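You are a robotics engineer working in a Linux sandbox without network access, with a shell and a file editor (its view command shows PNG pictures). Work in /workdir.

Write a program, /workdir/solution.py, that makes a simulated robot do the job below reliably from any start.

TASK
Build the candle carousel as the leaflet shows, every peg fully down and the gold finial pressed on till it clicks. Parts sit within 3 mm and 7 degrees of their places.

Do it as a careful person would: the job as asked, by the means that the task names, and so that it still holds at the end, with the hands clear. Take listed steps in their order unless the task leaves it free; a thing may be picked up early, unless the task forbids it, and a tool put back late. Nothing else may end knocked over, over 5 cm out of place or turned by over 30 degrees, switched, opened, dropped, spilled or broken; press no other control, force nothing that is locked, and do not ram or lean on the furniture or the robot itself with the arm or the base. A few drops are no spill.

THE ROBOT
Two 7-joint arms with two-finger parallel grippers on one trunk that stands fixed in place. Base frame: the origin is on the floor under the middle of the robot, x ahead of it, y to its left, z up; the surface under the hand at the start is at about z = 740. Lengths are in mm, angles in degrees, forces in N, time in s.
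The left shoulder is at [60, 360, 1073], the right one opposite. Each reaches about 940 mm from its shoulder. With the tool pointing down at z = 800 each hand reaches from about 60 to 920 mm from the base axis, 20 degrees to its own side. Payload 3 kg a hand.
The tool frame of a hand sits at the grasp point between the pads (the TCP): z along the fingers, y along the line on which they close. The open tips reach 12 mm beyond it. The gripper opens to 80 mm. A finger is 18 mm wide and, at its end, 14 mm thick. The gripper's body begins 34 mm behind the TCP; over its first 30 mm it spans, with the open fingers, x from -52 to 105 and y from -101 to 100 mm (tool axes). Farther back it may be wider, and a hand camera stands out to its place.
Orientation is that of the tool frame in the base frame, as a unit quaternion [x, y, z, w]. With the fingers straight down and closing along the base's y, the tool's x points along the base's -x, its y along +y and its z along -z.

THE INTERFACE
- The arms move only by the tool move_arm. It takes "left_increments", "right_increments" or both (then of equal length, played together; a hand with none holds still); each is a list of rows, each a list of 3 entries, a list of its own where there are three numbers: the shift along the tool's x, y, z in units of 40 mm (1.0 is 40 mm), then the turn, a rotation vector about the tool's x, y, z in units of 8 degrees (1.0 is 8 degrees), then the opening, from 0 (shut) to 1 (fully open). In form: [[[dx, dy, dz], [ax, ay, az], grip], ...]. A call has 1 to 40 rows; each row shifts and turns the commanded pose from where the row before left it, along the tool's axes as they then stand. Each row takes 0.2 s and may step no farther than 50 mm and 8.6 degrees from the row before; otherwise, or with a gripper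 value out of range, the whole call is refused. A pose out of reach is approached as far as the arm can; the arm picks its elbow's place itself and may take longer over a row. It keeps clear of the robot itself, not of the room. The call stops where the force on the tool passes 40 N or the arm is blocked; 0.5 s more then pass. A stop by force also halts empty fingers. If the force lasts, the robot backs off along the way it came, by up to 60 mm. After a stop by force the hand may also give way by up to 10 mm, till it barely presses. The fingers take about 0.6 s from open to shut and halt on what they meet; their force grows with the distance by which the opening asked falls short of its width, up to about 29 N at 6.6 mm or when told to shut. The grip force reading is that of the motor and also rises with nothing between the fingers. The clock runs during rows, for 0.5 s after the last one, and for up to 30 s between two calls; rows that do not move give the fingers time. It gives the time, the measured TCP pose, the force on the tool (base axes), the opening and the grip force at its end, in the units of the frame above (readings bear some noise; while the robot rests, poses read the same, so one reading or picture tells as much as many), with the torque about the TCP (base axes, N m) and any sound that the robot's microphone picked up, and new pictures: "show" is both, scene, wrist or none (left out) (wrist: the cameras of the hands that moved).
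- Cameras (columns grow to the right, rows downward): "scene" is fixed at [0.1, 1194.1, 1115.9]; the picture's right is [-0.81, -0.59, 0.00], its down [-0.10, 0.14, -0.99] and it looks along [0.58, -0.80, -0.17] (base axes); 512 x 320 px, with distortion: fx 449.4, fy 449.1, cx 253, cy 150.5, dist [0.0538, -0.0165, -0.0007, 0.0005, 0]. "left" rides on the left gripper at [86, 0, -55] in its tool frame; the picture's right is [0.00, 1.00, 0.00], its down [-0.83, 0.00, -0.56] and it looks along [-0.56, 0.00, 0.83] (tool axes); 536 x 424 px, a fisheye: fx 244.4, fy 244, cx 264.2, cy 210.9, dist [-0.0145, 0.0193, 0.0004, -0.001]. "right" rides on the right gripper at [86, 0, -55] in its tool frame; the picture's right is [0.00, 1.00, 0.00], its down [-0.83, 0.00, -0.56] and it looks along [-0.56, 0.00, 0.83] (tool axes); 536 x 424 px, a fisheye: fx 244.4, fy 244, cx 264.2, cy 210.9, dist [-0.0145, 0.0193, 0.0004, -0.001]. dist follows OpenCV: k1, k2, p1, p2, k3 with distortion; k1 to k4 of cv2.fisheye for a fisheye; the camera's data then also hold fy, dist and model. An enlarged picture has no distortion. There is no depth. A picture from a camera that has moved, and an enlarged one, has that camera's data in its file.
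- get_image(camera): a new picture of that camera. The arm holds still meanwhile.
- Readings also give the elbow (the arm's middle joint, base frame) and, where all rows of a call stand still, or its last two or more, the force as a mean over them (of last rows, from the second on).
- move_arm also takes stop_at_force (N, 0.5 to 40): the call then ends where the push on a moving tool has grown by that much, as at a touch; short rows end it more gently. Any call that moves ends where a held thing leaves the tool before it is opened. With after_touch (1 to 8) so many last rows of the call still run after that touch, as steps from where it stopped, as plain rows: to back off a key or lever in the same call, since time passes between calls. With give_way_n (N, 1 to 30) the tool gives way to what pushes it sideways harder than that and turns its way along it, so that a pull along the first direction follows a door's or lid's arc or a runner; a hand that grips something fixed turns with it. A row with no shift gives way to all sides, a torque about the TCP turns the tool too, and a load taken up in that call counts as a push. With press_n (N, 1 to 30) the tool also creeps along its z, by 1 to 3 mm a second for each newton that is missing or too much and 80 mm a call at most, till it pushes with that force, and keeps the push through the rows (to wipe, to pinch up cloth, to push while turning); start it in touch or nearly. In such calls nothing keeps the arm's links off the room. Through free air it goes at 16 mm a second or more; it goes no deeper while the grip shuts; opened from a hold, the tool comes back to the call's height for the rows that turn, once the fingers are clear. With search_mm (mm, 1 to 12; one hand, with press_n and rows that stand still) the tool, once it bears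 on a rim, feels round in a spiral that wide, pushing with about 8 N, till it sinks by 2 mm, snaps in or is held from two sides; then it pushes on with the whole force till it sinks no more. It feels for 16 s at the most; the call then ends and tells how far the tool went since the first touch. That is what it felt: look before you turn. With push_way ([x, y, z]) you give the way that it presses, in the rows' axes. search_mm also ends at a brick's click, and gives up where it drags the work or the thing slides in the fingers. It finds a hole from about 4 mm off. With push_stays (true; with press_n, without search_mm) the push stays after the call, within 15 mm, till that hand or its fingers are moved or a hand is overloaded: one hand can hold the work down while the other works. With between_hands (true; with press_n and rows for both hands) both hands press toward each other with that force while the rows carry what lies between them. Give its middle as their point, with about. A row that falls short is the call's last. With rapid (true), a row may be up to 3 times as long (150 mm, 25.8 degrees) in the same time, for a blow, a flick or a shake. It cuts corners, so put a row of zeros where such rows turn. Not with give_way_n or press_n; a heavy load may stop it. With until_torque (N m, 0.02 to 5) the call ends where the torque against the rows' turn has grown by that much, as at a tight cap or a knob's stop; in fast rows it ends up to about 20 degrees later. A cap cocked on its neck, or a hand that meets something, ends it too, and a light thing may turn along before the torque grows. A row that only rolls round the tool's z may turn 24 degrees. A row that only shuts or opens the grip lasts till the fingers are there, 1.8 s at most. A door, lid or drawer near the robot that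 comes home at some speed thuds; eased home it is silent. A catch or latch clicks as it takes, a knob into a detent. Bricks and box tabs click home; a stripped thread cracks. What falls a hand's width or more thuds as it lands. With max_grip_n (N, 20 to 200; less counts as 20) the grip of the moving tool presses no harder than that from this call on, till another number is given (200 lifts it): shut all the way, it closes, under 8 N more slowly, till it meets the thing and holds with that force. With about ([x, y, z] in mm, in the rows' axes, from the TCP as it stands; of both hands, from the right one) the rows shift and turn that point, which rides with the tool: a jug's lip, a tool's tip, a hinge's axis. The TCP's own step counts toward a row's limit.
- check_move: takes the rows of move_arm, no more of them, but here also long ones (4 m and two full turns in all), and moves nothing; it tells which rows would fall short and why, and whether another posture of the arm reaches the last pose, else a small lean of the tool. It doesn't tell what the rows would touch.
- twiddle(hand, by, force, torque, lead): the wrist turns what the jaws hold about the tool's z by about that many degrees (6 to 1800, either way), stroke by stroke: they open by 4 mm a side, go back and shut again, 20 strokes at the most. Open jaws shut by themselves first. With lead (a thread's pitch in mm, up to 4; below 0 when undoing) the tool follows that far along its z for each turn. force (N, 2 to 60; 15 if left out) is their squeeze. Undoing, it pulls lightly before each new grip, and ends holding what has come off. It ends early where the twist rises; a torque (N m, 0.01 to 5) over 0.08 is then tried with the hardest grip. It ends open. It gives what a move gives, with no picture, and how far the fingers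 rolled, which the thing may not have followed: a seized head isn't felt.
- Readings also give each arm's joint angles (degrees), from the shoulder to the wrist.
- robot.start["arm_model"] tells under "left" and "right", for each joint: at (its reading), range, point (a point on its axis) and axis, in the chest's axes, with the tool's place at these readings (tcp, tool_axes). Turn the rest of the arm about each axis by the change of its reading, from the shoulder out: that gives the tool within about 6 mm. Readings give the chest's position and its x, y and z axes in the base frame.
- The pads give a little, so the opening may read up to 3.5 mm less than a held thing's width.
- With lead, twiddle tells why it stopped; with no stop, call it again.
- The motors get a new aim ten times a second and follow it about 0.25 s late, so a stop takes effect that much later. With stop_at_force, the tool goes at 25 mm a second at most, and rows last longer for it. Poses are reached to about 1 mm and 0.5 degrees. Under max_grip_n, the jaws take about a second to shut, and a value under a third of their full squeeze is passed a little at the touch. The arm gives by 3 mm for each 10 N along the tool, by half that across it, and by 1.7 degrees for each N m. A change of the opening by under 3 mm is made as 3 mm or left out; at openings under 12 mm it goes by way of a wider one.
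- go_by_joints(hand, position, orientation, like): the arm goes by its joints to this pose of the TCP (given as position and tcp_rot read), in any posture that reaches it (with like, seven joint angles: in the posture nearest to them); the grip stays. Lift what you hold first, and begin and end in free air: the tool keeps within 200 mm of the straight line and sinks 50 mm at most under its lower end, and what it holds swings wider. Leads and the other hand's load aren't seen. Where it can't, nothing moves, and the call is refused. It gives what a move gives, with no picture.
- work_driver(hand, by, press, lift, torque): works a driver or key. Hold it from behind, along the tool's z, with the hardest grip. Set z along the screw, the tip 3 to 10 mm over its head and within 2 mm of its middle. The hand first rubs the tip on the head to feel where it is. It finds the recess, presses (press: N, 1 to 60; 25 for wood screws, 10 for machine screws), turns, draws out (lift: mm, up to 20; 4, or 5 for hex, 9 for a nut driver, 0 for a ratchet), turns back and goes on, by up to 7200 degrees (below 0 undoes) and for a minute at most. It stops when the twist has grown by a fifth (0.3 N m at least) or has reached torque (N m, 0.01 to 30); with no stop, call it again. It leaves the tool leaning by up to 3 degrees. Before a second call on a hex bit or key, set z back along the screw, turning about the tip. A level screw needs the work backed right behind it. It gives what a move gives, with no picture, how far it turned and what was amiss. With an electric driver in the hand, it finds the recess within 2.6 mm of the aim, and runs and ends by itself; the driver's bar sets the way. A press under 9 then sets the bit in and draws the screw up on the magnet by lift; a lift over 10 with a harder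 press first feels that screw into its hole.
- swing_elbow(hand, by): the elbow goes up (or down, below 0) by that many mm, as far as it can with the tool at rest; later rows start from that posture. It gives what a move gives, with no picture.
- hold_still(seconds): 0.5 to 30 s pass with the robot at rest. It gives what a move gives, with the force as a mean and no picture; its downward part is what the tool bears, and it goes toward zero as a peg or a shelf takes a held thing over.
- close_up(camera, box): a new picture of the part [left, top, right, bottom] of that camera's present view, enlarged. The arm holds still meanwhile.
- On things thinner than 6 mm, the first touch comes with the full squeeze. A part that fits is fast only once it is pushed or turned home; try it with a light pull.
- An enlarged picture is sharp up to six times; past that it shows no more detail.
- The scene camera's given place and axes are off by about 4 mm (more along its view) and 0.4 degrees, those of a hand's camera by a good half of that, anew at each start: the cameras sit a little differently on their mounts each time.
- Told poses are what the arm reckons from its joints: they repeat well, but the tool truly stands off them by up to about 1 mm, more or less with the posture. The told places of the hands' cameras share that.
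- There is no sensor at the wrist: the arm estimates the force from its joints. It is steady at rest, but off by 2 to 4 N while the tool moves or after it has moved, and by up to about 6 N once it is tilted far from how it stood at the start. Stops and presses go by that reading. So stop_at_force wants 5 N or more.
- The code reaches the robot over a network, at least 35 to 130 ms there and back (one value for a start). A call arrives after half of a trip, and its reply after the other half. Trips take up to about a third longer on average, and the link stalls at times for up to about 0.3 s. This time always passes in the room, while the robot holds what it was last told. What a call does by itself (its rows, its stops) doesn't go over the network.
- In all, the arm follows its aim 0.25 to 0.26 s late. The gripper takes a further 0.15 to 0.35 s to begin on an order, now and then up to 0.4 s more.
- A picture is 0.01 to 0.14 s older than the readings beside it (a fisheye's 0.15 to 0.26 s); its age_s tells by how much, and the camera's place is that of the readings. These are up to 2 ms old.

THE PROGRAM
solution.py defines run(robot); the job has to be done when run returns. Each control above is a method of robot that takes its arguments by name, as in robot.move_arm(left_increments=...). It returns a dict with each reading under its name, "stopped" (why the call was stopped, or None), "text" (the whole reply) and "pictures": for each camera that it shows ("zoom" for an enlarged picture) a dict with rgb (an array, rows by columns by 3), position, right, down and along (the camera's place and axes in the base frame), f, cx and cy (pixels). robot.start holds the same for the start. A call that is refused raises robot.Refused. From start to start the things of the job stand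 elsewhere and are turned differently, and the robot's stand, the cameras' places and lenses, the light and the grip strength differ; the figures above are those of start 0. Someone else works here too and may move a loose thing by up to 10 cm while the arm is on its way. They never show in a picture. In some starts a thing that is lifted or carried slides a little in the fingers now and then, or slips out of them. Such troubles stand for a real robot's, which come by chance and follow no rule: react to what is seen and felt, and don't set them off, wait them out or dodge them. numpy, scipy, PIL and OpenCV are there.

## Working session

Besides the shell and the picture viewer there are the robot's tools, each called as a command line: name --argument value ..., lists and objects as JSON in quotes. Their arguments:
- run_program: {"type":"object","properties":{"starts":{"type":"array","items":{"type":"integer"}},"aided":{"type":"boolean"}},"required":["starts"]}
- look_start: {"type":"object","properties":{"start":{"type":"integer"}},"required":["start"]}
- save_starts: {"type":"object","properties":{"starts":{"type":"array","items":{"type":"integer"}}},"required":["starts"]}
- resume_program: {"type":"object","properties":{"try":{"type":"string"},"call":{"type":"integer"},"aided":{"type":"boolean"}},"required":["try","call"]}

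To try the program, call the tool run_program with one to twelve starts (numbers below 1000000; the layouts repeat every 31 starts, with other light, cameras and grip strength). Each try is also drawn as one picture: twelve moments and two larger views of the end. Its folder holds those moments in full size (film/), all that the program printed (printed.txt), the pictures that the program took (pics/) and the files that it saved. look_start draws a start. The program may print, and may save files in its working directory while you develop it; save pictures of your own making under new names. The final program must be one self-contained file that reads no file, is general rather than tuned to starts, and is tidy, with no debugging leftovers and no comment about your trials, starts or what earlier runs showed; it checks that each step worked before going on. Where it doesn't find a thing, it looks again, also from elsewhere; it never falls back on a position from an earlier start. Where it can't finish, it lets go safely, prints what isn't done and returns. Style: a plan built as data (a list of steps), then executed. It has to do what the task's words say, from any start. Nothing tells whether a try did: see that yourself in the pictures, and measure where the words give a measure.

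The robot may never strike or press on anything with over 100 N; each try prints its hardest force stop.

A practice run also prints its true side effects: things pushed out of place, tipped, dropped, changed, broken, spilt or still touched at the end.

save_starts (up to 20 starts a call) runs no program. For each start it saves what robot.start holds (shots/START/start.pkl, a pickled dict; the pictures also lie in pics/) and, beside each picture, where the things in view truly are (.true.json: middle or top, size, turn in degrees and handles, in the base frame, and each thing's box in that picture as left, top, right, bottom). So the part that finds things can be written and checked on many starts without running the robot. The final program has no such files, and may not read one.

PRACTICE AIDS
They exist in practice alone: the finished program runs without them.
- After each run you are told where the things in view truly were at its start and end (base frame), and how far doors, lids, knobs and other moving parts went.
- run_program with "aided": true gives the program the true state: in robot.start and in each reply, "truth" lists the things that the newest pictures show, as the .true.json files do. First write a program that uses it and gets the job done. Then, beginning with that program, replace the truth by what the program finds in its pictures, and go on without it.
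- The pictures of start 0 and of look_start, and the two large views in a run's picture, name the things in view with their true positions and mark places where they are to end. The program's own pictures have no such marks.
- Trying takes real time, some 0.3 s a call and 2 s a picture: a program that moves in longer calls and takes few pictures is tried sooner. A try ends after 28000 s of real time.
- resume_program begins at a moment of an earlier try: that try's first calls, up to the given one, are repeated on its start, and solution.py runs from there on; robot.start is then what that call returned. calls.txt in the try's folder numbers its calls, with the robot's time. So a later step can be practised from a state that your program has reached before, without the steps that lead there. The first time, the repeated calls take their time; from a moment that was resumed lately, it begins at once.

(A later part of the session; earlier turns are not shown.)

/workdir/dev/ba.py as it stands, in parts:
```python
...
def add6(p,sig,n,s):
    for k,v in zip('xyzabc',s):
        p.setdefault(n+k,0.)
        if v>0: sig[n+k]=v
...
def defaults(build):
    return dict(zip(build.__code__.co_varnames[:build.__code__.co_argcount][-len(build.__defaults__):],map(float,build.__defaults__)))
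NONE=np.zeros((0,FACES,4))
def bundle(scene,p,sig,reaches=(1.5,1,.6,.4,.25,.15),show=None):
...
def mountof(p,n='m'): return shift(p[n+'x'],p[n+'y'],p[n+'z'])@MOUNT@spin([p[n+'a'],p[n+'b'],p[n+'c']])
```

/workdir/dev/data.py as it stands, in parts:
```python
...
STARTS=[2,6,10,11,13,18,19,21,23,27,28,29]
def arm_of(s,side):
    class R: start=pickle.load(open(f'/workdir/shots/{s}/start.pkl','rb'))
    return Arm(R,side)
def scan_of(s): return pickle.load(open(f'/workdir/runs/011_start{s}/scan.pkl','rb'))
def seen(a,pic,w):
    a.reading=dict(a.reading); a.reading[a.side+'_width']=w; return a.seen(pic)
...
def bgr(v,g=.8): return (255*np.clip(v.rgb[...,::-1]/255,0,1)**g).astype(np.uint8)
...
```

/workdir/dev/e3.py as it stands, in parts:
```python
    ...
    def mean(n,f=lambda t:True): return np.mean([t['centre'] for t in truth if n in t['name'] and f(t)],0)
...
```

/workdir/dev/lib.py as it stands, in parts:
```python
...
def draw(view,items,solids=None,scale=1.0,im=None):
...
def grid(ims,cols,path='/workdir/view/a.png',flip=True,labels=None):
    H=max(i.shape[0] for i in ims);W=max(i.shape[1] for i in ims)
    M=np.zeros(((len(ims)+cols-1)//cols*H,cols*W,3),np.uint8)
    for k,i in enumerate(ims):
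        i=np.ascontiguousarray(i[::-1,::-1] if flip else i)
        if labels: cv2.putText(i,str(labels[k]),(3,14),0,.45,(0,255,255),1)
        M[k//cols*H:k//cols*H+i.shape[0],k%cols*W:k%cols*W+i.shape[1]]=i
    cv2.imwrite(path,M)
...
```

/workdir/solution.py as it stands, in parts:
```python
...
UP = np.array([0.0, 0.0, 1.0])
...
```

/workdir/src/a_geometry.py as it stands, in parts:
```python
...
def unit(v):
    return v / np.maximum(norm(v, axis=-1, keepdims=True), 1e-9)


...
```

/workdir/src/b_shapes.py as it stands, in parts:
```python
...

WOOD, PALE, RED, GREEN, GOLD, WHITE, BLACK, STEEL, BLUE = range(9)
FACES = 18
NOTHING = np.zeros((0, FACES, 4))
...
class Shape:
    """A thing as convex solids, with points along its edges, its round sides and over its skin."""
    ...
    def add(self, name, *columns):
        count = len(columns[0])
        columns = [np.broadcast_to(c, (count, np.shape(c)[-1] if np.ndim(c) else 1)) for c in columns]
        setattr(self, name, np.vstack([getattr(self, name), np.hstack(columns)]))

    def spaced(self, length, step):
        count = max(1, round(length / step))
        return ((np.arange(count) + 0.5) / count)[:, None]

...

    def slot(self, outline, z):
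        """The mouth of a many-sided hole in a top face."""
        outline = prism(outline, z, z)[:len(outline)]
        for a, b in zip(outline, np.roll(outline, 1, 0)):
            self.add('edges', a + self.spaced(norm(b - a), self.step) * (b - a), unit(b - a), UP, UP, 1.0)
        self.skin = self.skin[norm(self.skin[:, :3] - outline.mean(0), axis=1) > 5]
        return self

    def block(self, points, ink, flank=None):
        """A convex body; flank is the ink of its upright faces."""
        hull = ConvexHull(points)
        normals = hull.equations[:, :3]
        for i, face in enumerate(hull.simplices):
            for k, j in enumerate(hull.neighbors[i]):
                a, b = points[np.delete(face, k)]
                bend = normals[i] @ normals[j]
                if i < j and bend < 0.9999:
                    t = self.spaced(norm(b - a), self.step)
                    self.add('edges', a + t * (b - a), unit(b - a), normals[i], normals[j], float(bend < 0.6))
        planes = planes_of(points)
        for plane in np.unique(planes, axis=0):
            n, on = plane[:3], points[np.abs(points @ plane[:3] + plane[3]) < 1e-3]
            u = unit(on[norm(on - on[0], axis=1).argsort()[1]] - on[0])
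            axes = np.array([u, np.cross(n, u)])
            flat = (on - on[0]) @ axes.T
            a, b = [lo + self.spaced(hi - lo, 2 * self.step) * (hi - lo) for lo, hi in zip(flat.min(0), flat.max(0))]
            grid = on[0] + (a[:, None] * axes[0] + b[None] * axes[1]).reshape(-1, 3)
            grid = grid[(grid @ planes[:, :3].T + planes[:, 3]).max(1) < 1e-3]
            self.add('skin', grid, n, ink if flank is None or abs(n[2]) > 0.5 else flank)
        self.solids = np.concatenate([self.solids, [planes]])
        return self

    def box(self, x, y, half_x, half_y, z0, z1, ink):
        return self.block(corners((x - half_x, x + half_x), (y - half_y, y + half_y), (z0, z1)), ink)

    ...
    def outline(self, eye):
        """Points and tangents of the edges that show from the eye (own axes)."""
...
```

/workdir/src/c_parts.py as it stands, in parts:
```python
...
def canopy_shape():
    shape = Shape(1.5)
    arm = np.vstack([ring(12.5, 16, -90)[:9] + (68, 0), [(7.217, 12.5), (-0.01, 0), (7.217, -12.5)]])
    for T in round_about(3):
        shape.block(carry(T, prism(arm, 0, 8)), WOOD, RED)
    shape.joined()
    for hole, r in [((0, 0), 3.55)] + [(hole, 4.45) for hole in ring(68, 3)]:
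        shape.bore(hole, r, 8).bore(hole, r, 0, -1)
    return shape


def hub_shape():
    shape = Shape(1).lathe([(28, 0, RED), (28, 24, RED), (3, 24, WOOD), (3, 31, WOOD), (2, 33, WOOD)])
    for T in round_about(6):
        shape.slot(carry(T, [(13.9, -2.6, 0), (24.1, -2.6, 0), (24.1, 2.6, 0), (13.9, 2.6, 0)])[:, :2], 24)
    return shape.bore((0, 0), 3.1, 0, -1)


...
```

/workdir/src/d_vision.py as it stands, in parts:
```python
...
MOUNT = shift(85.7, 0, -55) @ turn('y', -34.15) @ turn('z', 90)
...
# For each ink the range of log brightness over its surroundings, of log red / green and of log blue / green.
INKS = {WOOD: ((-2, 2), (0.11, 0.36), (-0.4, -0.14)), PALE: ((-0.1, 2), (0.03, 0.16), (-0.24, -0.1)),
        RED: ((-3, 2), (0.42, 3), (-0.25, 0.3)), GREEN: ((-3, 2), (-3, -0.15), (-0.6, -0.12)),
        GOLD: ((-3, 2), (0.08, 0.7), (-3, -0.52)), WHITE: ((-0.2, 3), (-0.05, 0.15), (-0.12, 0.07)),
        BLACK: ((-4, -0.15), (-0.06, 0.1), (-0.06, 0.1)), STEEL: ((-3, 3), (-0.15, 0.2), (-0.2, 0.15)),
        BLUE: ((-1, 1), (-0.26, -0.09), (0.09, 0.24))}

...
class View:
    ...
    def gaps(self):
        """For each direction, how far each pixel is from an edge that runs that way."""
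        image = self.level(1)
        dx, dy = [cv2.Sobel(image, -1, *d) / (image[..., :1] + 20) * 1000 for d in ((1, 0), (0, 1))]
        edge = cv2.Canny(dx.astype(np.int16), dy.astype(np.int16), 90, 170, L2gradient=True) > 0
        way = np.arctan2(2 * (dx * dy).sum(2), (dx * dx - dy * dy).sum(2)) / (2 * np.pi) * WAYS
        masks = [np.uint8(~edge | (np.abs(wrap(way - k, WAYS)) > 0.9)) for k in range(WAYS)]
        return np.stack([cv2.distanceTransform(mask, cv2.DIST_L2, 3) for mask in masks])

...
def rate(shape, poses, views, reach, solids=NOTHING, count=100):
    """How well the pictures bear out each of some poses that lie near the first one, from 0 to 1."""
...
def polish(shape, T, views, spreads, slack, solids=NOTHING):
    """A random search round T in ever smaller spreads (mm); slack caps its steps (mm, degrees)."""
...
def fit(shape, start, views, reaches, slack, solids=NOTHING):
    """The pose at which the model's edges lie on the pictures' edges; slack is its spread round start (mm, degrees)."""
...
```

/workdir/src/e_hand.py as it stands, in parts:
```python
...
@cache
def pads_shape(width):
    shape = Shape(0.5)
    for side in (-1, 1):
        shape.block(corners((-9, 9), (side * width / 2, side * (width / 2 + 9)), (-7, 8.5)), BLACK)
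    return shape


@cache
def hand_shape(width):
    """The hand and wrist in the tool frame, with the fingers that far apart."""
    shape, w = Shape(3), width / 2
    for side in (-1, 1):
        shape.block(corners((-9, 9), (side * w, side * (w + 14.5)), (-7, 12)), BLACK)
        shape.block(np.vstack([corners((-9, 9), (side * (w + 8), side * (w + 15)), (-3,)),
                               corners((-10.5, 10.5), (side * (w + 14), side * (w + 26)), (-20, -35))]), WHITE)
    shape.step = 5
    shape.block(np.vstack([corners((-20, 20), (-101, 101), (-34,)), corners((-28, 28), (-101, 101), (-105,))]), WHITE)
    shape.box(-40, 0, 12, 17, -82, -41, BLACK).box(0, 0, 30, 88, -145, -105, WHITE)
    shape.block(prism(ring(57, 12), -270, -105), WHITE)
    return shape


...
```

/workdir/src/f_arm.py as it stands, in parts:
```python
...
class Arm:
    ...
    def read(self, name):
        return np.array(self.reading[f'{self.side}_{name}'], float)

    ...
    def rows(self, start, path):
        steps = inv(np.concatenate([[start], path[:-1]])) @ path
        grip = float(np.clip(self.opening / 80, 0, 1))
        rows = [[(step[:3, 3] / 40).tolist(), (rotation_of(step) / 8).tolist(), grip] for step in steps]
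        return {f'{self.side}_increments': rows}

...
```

View /workdir/view/a.png

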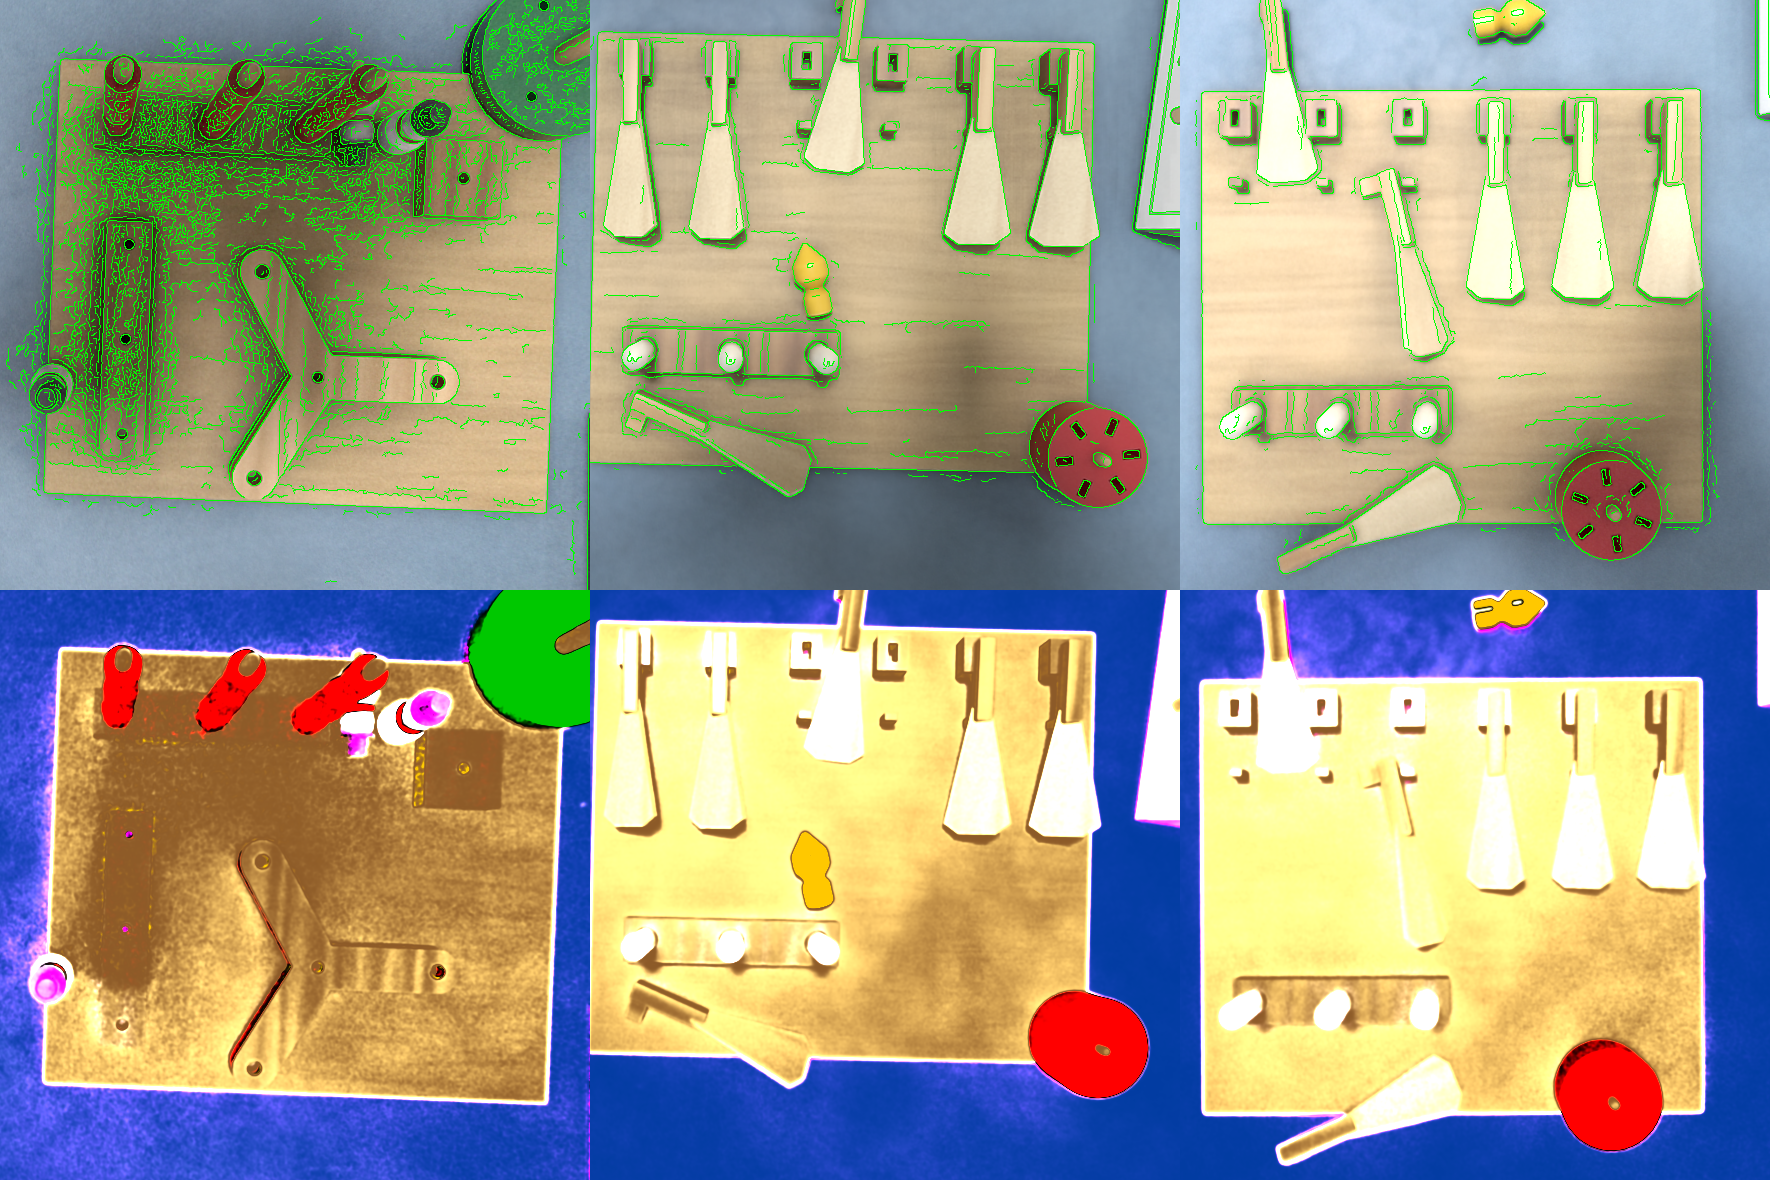

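```bash
cd /workdir; python3 - <<'E'
s=open('/workdir/src/d_vision.py').read()
s=s.replace('''        dx, dy = [cv2.Sobel(image, -1, *d) / (image[..., :1] + 20) * 1000 for d in ((1, 0), (0, 1))]
        edge = cv2.Canny(dx.astype(np.int16), dy.astype(np.int16), 90, 170, L2gradient=True) > 0
''','''        slopes = np.stack([cv2.Sobel(image, -1, *d) * np.float32([1, 0.5, 0.5]) for d in ((1, 0), (0, 1))])
        grain = cv2.medianBlur(np.uint8(np.minimum(5 * norm(slopes, axis=0).max(2), 255)), 41) / 5
        dx, dy = 100 * slopes / np.maximum(0.08 * (image[..., 0] + 20), 2.2 * grain)[..., None]
        edge = cv2.Canny(dx.astype(np.int16), dy.astype(np.int16), 100, 180, L2gradient=True) > 0
''')
s=s.replace('''INKS = {WOOD: ((-2, 2), (0.11, 0.36), (-0.4, -0.14)), PALE: ((-0.1, 2), (0.03, 0.16), (-0.24, -0.1)),
        RED: ((-3, 2), (0.42, 3), (-0.25, 0.3)), GREEN: ((-3, 2), (-3, -0.15), (-0.6, -0.12)),
        GOLD: ((-3, 2), (0.08, 0.7), (-3, -0.52)), WHITE: ((-0.2, 3), (-0.05, 0.15), (-0.12, 0.07)),
        BLACK: ((-4, -0.15), (-0.06, 0.1), (-0.06, 0.1)), STEEL: ((-3, 3), (-0.15, 0.2), (-0.2, 0.15)),
        BLUE: ((-1, 1), (-0.26, -0.09), (0.09, 0.24))}''','''INKS = {WOOD: ((-2, 2), (0.05, 0.36), (-0.45, -0.14)), RED: ((-3, 2), (0.42, 3), (-0.35, 0.3)),
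        GREEN: ((-3, 2), (-3, -0.15), (-0.6, -0.12)), GOLD: ((-3, 2), (0.08, 0.7), (-3, -0.55)),
        WHITE: ((-0.2, 3), (-0.03, 0.14), (-0.1, 0.06)), BLACK: ((-4, -0.15), (-0.05, 0.1), (-0.06, 0.1)),
        STEEL: ((-3, 3), (-0.15, 0.2), (-0.2, 0.15)), BLUE: ((-1, 1), (-0.26, -0.1), (0.1, 0.24))}''')
open('/workdir/src/d_vision.py','w').write(s)
s=open('/workdir/src/b_shapes.py').read()
s=s.replace("WOOD, PALE, RED","WOOD, RED").replace("range(9)","range(8)")
open('/workdir/src/b_shapes.py','w').write(s)
s=open('/workdir/src/c_parts.py').read()
s=s.replace("PALE","WOOD")
open('/workdir/src/c_parts.py','w').write(s)
E
cat > /tmp/v.py <<'E'
exec(open('dev/data.py').read())
mounts={}; rows=[]
for s in STARTS:
    d=scan_of(s)
    for k in ('left','right'):
        a=arm_of(s,k); r=[]
        for w in (80,44,14):
            pic,width=d[k,'pads',w]; v=seen(a,pic,width); v.hand=NOTHING; sh=pads_shape(width)
            T=polish(sh,v.tool,[v],(3,2,1,.5),(3,3,3,.01,.01,.01))
            T=fit(sh,T,[v],(.6,.4,.2,.15),(3,3,3,.1,.1,.1)); e=inv(v.tool)@T; r.append(np.r_[e[:3,3],rate(sh,T[None],[v],.25)])
            if w==44: mounts[s,k]=inv(e)@MOUNT
        print(s,k,width,*r); rows.append(r)
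print(np.mean(rows,0),np.std(rows,0),np.std(np.array(rows)-np.mean(rows,1)[:,None],0))
pickle.dump(mounts,open('dev/mounts.pkl','wb'))
E
python3 /tmp/v.py
```

```text
2 left 13.9 [-1.37 -0.6   4.97  0.33] [-2.68 -0.15  5.    0.34] [-4.49 -0.29  5.96  0.48]
2 right 13.9 [-1.77 -1.31  2.87  0.33] [-2.18 -1.48  3.01  0.38] [-3.81 -1.46  4.06  0.53]
6 left 13.9 [-2.13 -1.06  7.54  0.36] [-3.66 -0.62  7.61  0.37] [-5.07 -1.06  8.4   0.5 ]
6 right 13.9 [-2.41  1.26  2.95  0.36] [-3.97  0.95  3.03  0.39] [-4.97  1.37  3.53  0.47]
10 left 14.0 [-1.74 -1.72  9.7   0.33] [-1.34 -1.81  9.12  0.34] [-0.97 -1.73  8.84  0.44]
10 right 14.0 [-1.02  0.63  3.47  0.35] [-0.74  0.72  3.08  0.33] [-3.87  0.54  4.21  0.48]
11 left 14.0 [0.51 0.59 0.02 0.34] [-0.12  0.8  -0.27  0.36] [-1.97  0.82  0.66  0.48]
11 right 14.0 [ 4.66 -0.67 -3.34  0.38] [ 2.9  -1.02 -3.17  0.36] [ 1.94 -0.6  -2.5   0.53]
13 left 14.1 [ 1.34 -0.66 -0.24  0.39] [-0.36 -0.3   0.13  0.4 ] [-0.96 -0.62  0.56  0.52]
13 right 14.1 [ 4.31  0.28 -4.11  0.32] [ 2.62  0.14 -3.72  0.38] [ 1.88  0.26 -3.22  0.54]
18 left 14.1 [-0.65 -1.15  5.52  0.3 ] [-0.28 -1.11  6.19  0.34] [-3.37 -0.99  6.22  0.47]
18 right 14.1 [ 1.   -1.33  2.39  0.34] [-0.7  -1.7   2.48  0.35] [-1.72 -1.47  3.12  0.5 ]
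19 left 14.0 [ 0.43 -4.82 -0.81  0.39] [-1.16 -4.48 -0.6   0.39] [-2.42 -5.    0.18  0.46]
19 right 14.0 [ 4.12 -0.82  0.55  0.36] [ 3.6  -0.97  0.36  0.37] [ 0.68 -1.26  2.05  0.53]
21 left 13.9 [ 0.58 -0.25 -0.58  0.32] [ 0.76 -0.26 -0.86  0.35] [-1.02 -0.32  0.04  0.49]
21 right 13.9 [ 1.59 -0.64  4.7   0.31] [-0.1  -0.91  4.86  0.36] [-1.65 -0.89  5.84  0.48]
23 left 14.0 [-3.7   0.63  5.37  0.37] [-3.08  0.35  5.03  0.39] [-2.16  0.41  4.52  0.5 ]
23 right 14.0 [ 1.76 -1.21  2.18  0.33] [ 0.08 -1.58  2.33  0.34] [-1.75 -1.57  3.5   0.5 ]
27 left 14.0 [2.23 0.32 2.37 0.34] [2.04 0.44 1.87 0.35] [-2.16  0.5   4.62  0.51]
27 right 14.0 [ 1.76 -0.64  0.92  0.33] [ 1.96 -0.59  0.19  0.38] [-2.29 -0.45  2.44  0.49]
28 left 14.0 [-3.32  2.34  4.73  0.33] [-2.74  2.25  4.24  0.36] [-1.5   2.14  3.5   0.42]
28 right 14.0 [ 3.35 -0.56 -0.19  0.31] [ 1.87 -0.89 -0.13  0.35] [-0.13 -0.38  1.09  0.51]
29 left 14.0 [ 1.48 -0.57  0.22  0.32] [ 1.93 -0.5  -0.54  0.39] [-1.82 -0.24  1.41  0.51]
29 right 14.0 [-2.53  1.62  7.31  0.34] [-2.52  1.69  6.38  0.37] [-1.25  1.56  5.76  0.4 ]
[[ 0.35 -0.43  2.44  0.34]
 [-0.33 -0.46  2.32  0.36]
 [-1.87 -0.45  3.12  0.49]] [[2.38 1.35 3.33 0.02]
 [2.14 1.33 3.24 0.02]
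 [1.81 1.39 2.96 0.03]] [[0.76 0.13 0.36 0.02]
 [0.6  0.15 0.32 0.01]
 [1.03 0.13 0.56 0.02]]
```

```bash
cd /workdir; cat > /tmp/v.py <<'E'
exec(open('dev/data.py').read())
ims=[]
for s,k in ((13,'left'),(28,'right')):
    d=scan_of(s); a=arm_of(s,k)
    for w in (44,14):
        pic,width=d[k,'pads',w]; v=seen(a,pic,width); v.hand=NOTHING; sh=pads_shape(width)
        T=polish(sh,v.tool,[v],(3,2,1,.5),(3,3,3,.01,.01,.01))
        T=fit(sh,T,[v],(.6,.4,.2,.15),(3,3,3,.1,.1,.1))
        im=cv2.resize(bgr(v,.5),None,fx=1.5,fy=1.5,interpolation=cv2.INTER_CUBIC)
        ims.append(draw(v,[(sh,T)],scale=1.5,im=im))
grid(ims,2)
E
python3 /tmp/v.py
```

```text
(no output)
```

View /workdir/view/a.png

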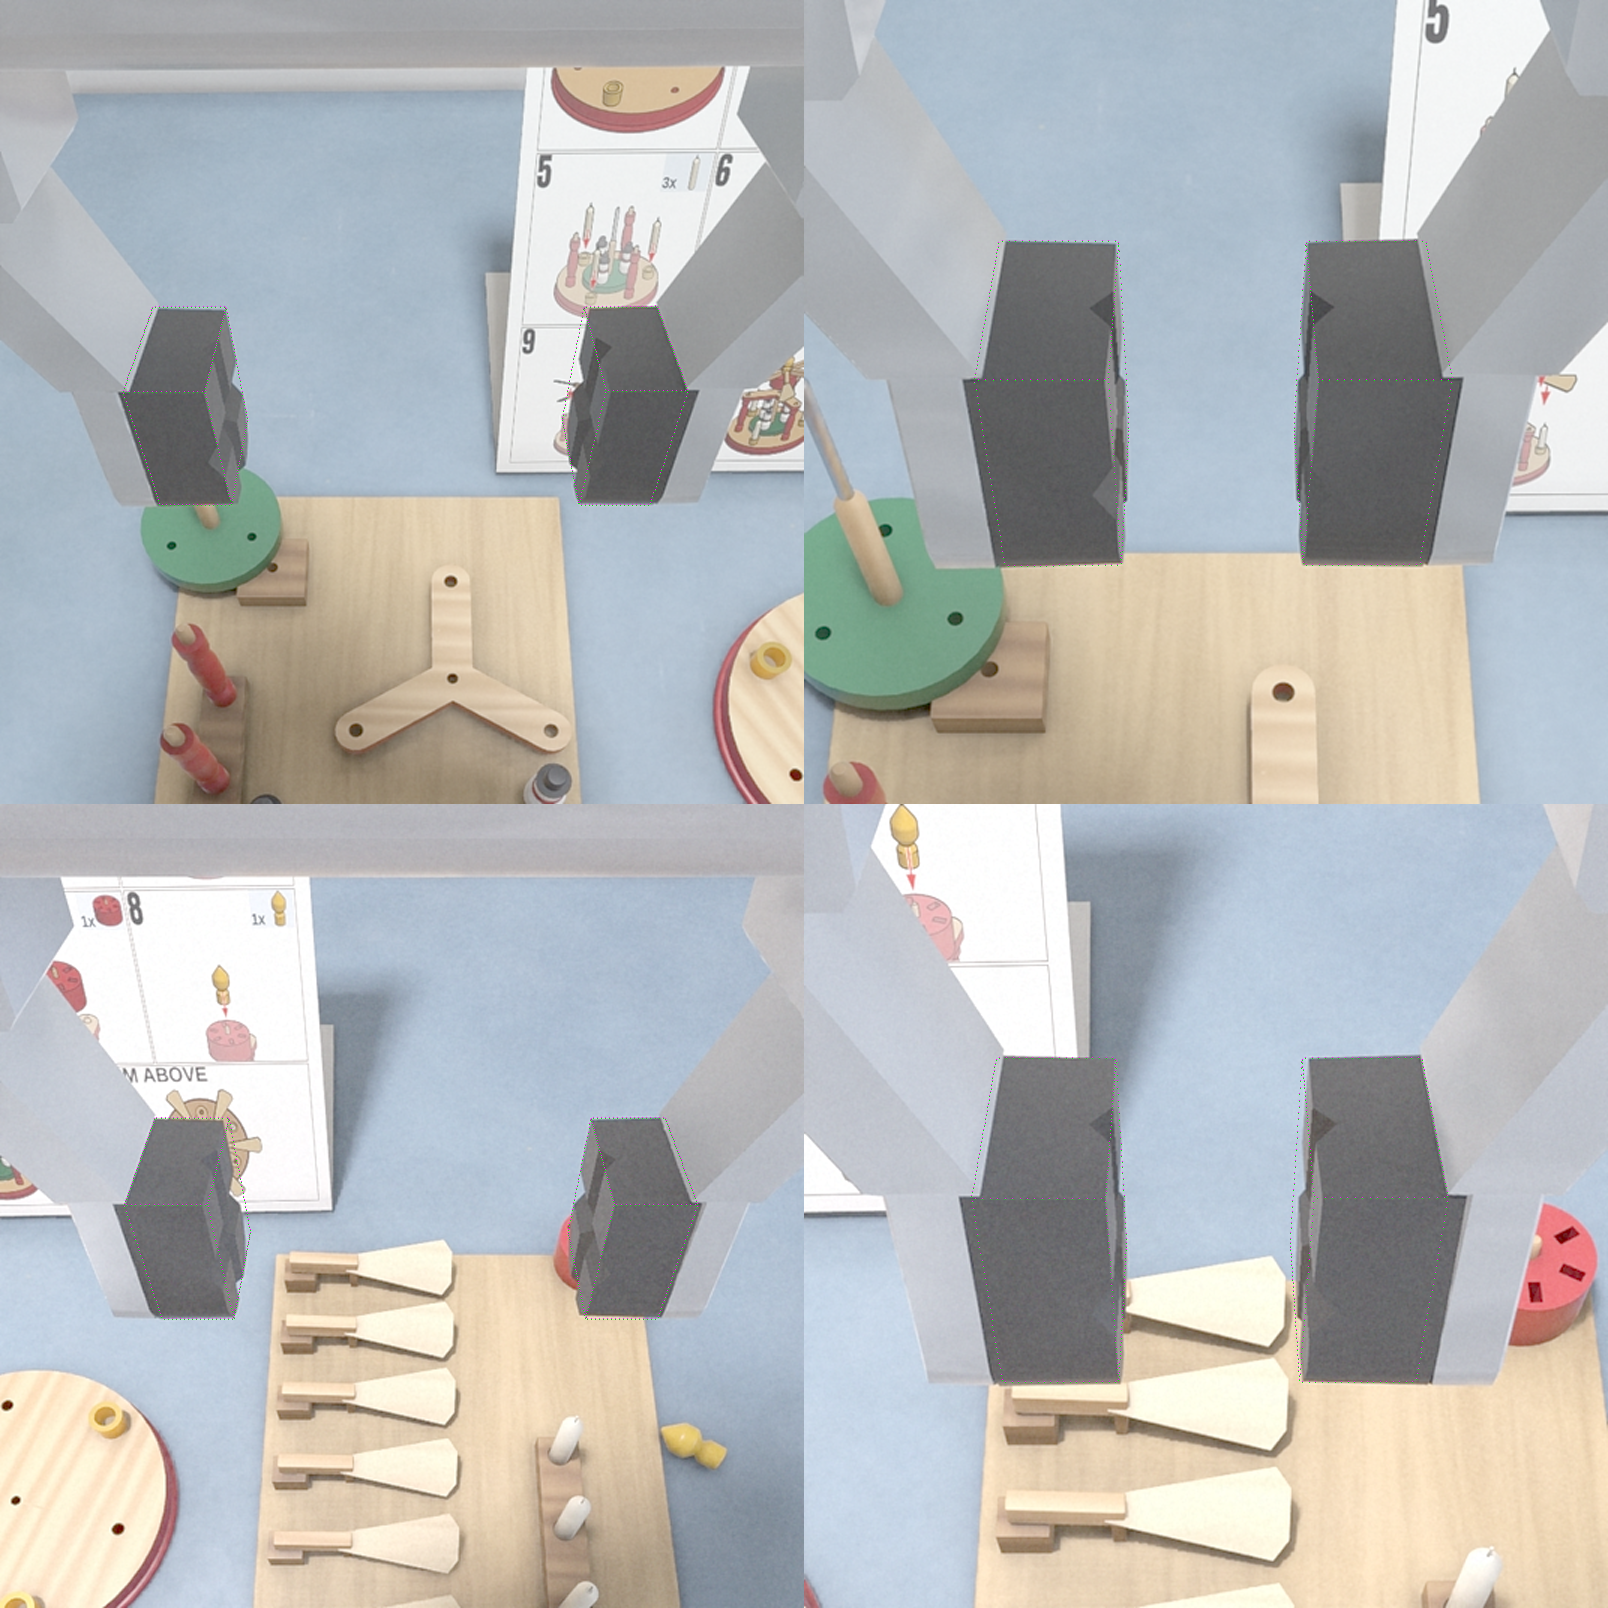

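```bash
cd /workdir; python3 - <<'E'
s=open('/workdir/src/b_shapes.py').read()
a=s.index('    def slot(self'); b=s.index('    def block(self')
s=s[:a]+'''    def wire(self, a, b):
        a, b = np.array(a, float), np.array(b, float)
        self.add('edges', a + self.spaced(norm(b - a), self.step) * (b - a), unit(b - a), UP, -UP, 1.0)

    def slot(self, outline):
        """The mouth of a many-sided hole in a top face."""
        for a, b in zip(outline, np.roll(outline, 1, 0)):
            self.add('edges', a + self.spaced(norm(b - a), self.step) * (b - a), unit(b - a), UP, UP, 1.0)
        self.skin = self.skin[norm(self.skin[:, :3] - outline.mean(0), axis=1) > 5]

'''+s[b:]
open('/workdir/src/b_shapes.py','w').write(s)
s=open('/workdir/src/c_parts.py').read()
s=s.replace("[(13.9, -2.6, 0), (24.1, -2.6, 0), (24.1, 2.6, 0), (13.9, 2.6, 0)])[:, :2], 24)","[(13.9, -2.6, 24), (24.1, -2.6, 24), (24.1, 2.6, 24), (13.9, 2.6, 24)]))")
open('/workdir/src/c_parts.py','w').write(s)
E
cat > dev/m11.py <<'E'
exec(open('dev/data.py').read()); exec(open('dev/ba.py').read())
def pads(w,z0=-4.6,z1=10.9,t0=9.7,t1=9.3,t2=8.6):
    sh=Shape(.5)
    for s in (-1,1):
        for a,b in (((-9,1,z0),(-9,8,z0)),((9,1,z1),(9,8.5,z1)),((9,t0,z0+.5),(9,t1,z1-.5)),((-8.5,t2,z0),(8,t2,z0))):
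            sh.wire(*[(x,s*(w/2+y),z) for x,y,z in (a,b)])
    return sh
M=pickle.load(open('dev/mounts.pkl','rb')); items=[]; p={**defaults(lambda z0=-4.6,z1=10.9,t0=9.7,t1=9.3,t2=8.6:0)}; sig={k:3 for k in p}
for s in STARTS[:12]:
    d=scan_of(s)
    for k in ('left','right'):
        a=arm_of(s,k); n=f'{s}{k[0]}'; e=M[s,k]@inv(MOUNT); add6(p,sig,n,(2.5,1.5,2.5,.15,.15,.15))
        p[n+'x'],p[n+'y'],p[n+'z']=e[:3,3]+(0,0,2.4)
        for w in (80,44,14):
            pic,width=d[k,'pads',w]; v=seen(a,pic,width); v.hand=NOTHING; items.append((v,n,width))
C={}
def scene(p):
    key=tuple(p[k] for k in ('z0','z1','t0','t1','t2')); out=[]
    for v,n,w in items:
        if (w,key) not in C: C[w,key]=pads(w,*key)
        out.append((v,v.tool@mountof(p,n),C[w,key],v.tool,NONE))
    return out
for it in range(2): p=bundle(scene,p,sig,reaches=(1.2,.7,.4,.2) if it==0 else (.3,.15),show=lambda k:k[0] in 'zt')
X=np.array([[p[n+k] for k in 'xyzabc'] for v,n,w in items[::3]]); print(X.mean(0),X.std(0)); 
a=MOUNT[:3,2]; print('along',(X[:,:3]@a).mean(),(X[:,:3]@a).std(),'down',(X[:,:3]@MOUNT[:3,1]).mean(),(X[:,:3]@MOUNT[:3,1]).std())
print(sorted(set(w for v,n,w in items)))
E
time python3 dev/m11.py | cut -c1-400 | grep -v "^ "
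```

```text
z0=-5.05(0.50) z1=9.68(0.50) t0=9.28(0.01) t1=9.26(0.02) t2=8.24(0.01)
res [[0.1  0.03 0.1  0.07 0.03 0.07 0.07 0.03 0.1  0.1  0.02 0.08 0.08 0.03 0.1  0.1  0.02 0.09 0.09 0.03 0.06 0.11 0.03 0.07 0.1  0.03 0.07 0.14 0.03
z0=-5.10(0.50) z1=9.64(0.50) t0=9.29(0.01) t1=9.27(0.01) t2=8.24(0.01)
res [[0.11 0.03 0.09 0.07 0.02 0.07 0.07 0.02 0.1  0.1  0.02 0.08 0.08 0.03 0.09 0.09 0.02 0.08 0.08 0.03 0.06 0.12 0.04 0.07 0.08 0.03 0.07 0.14 0.04
[-0.22  0.43  0.13 -0.08  0.    0.01] [2.32 1.33 3.22 0.06 0.06 0.13]
along 0.2319555363540614 3.8022862342926067 down 0.10306774815773408 1.132466695809315
[13.9, 14.0, 14.1, 43.9, 44.0, 44.1, 79.9, 80.0, 80.1]
real	0m3.539s
user	0m5.237s
sys	0m0.631s
```

```bash
cd /workdir; python3 - <<'E'
s=open('/workdir/src/e_hand.py').read()
a=s.index('@cache\ndef pads_shape'); b=s.index('@cache\ndef hand_shape')
s=s[:a]+'''def pads_shape(width):
    """The finger pads, with those edges that the hand's own camera sees sharply."""
    shape = Shape(0.5)
    for side in (-1, 1):
        shape.box(0, side * (width / 2 + 4.5), 8.5, 3.5, -4.6, 9.1, BLACK)
    shape.edges = shape.edges[:0]
    for ends in (((-9, 1, -5.1), (-9, 8, -5.1)), ((9, 1, 9.65), (9, 8.5, 9.65)),
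                 ((9, 9.28, -4.6), (9, 9.28, 9.1)), ((-8.5, 8.24, -5.1), (8, 8.24, -5.1))):
        for side in (-1, 1):
            shape.wire(*[(x, side * (width / 2 + y), z) for x, y, z in ends])
    return shape


'''+s[b:]
open('/workdir/src/e_hand.py','w').write(s)
s=open('/workdir/src/b_shapes.py').read()
s=s.replace("unit(b - a), UP, -UP, 1.0)","unit(b - a), -UP, (1, 0, 0), 1.0)")
open('/workdir/src/b_shapes.py','w').write(s)
E
cat > /tmp/v.py <<'E'
exec(open('dev/data.py').read())
mounts={}; rows=[]
for s in STARTS:
    d=scan_of(s)
    for k in ('left','right'):
        a=arm_of(s,k); r=[]
        for w in (80,44,14):
            pic,width=d[k,'pads',w]; v=seen(a,pic,width); v.hand=NOTHING; sh=pads_shape(width)
            T=polish(sh,v.tool,[v],(4,3,2,1,.5),(4,4,4,.01,.01,.01))
            T=fit(sh,T,[v],(.6,.4,.2,.15,.15),(4,4,4,.1,.1,.15)); e=inv(v.tool)@T; r.append(np.r_[e[:3,3],rate(sh,T[None],[v],.25)])
            if w==44: mounts[s,k]=inv(e)@MOUNT
        if s<12: print(s,k,width,*r)
        rows.append(r)
print(np.mean(rows,0),np.std(rows,0),np.std(np.array(rows)-np.mean(rows,1)[:,None],0),np.min(rows,0))
pickle.dump(mounts,open('dev/mounts.pkl','wb'))
E
python3 /tmp/v.py
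```

```text
2 left 13.9 [-1.76 -0.58  2.29  0.73] [-1.65 -0.5   2.38  0.81] [-1.9  -0.46  2.63  0.8 ]
2 right 13.9 [-0.69 -1.25  0.25  0.78] [-0.62 -1.16  0.3   0.79] [-0.87 -1.17  0.53  0.81]
6 left 13.9 [-2.49 -1.04  4.83  0.78] [-2.41 -0.95  4.93  0.82] [-2.72 -0.91  5.19  0.79]
6 right 13.9 [-2.64  1.26  0.32  0.77] [-2.59  1.23  0.39  0.82] [-2.88  1.22  0.62  0.79]
10 left 14.0 [-2.14 -1.83  7.37  0.76] [-2.02 -1.82  7.45  0.7 ] [-2.68 -1.83  7.93  0.78]
10 right 14.0 [-1.38  0.59  0.81  0.81] [-1.23  0.65  0.87  0.81] [-1.81  0.68  1.28  0.76]
11 left 14.0 [ 0.12  0.59 -2.6   0.73] [ 0.28  0.72 -2.41  0.83] [ 0.07  0.77 -2.17  0.8 ]
11 right 14.0 [ 4.31 -0.67 -5.9   0.7 ] [ 4.44 -0.7  -5.73  0.78] [ 4.27 -0.75 -5.51  0.82]
[[ 0.19 -0.46 -0.12  0.75]
 [ 0.28 -0.42 -0.03  0.8 ]
 [-0.01 -0.42  0.25  0.8 ]] [[2.3  1.33 3.3  0.03]
 [2.29 1.33 3.28 0.03]
 [2.37 1.35 3.34 0.02]] [[0.06 0.05 0.04 0.03]
 [0.09 0.02 0.05 0.02]
 [0.13 0.04 0.07 0.02]] [[-3.29 -4.84 -6.43  0.69]
 [-3.22 -4.75 -6.28  0.7 ]
 [-3.5  -4.74 -6.06  0.76]]
```

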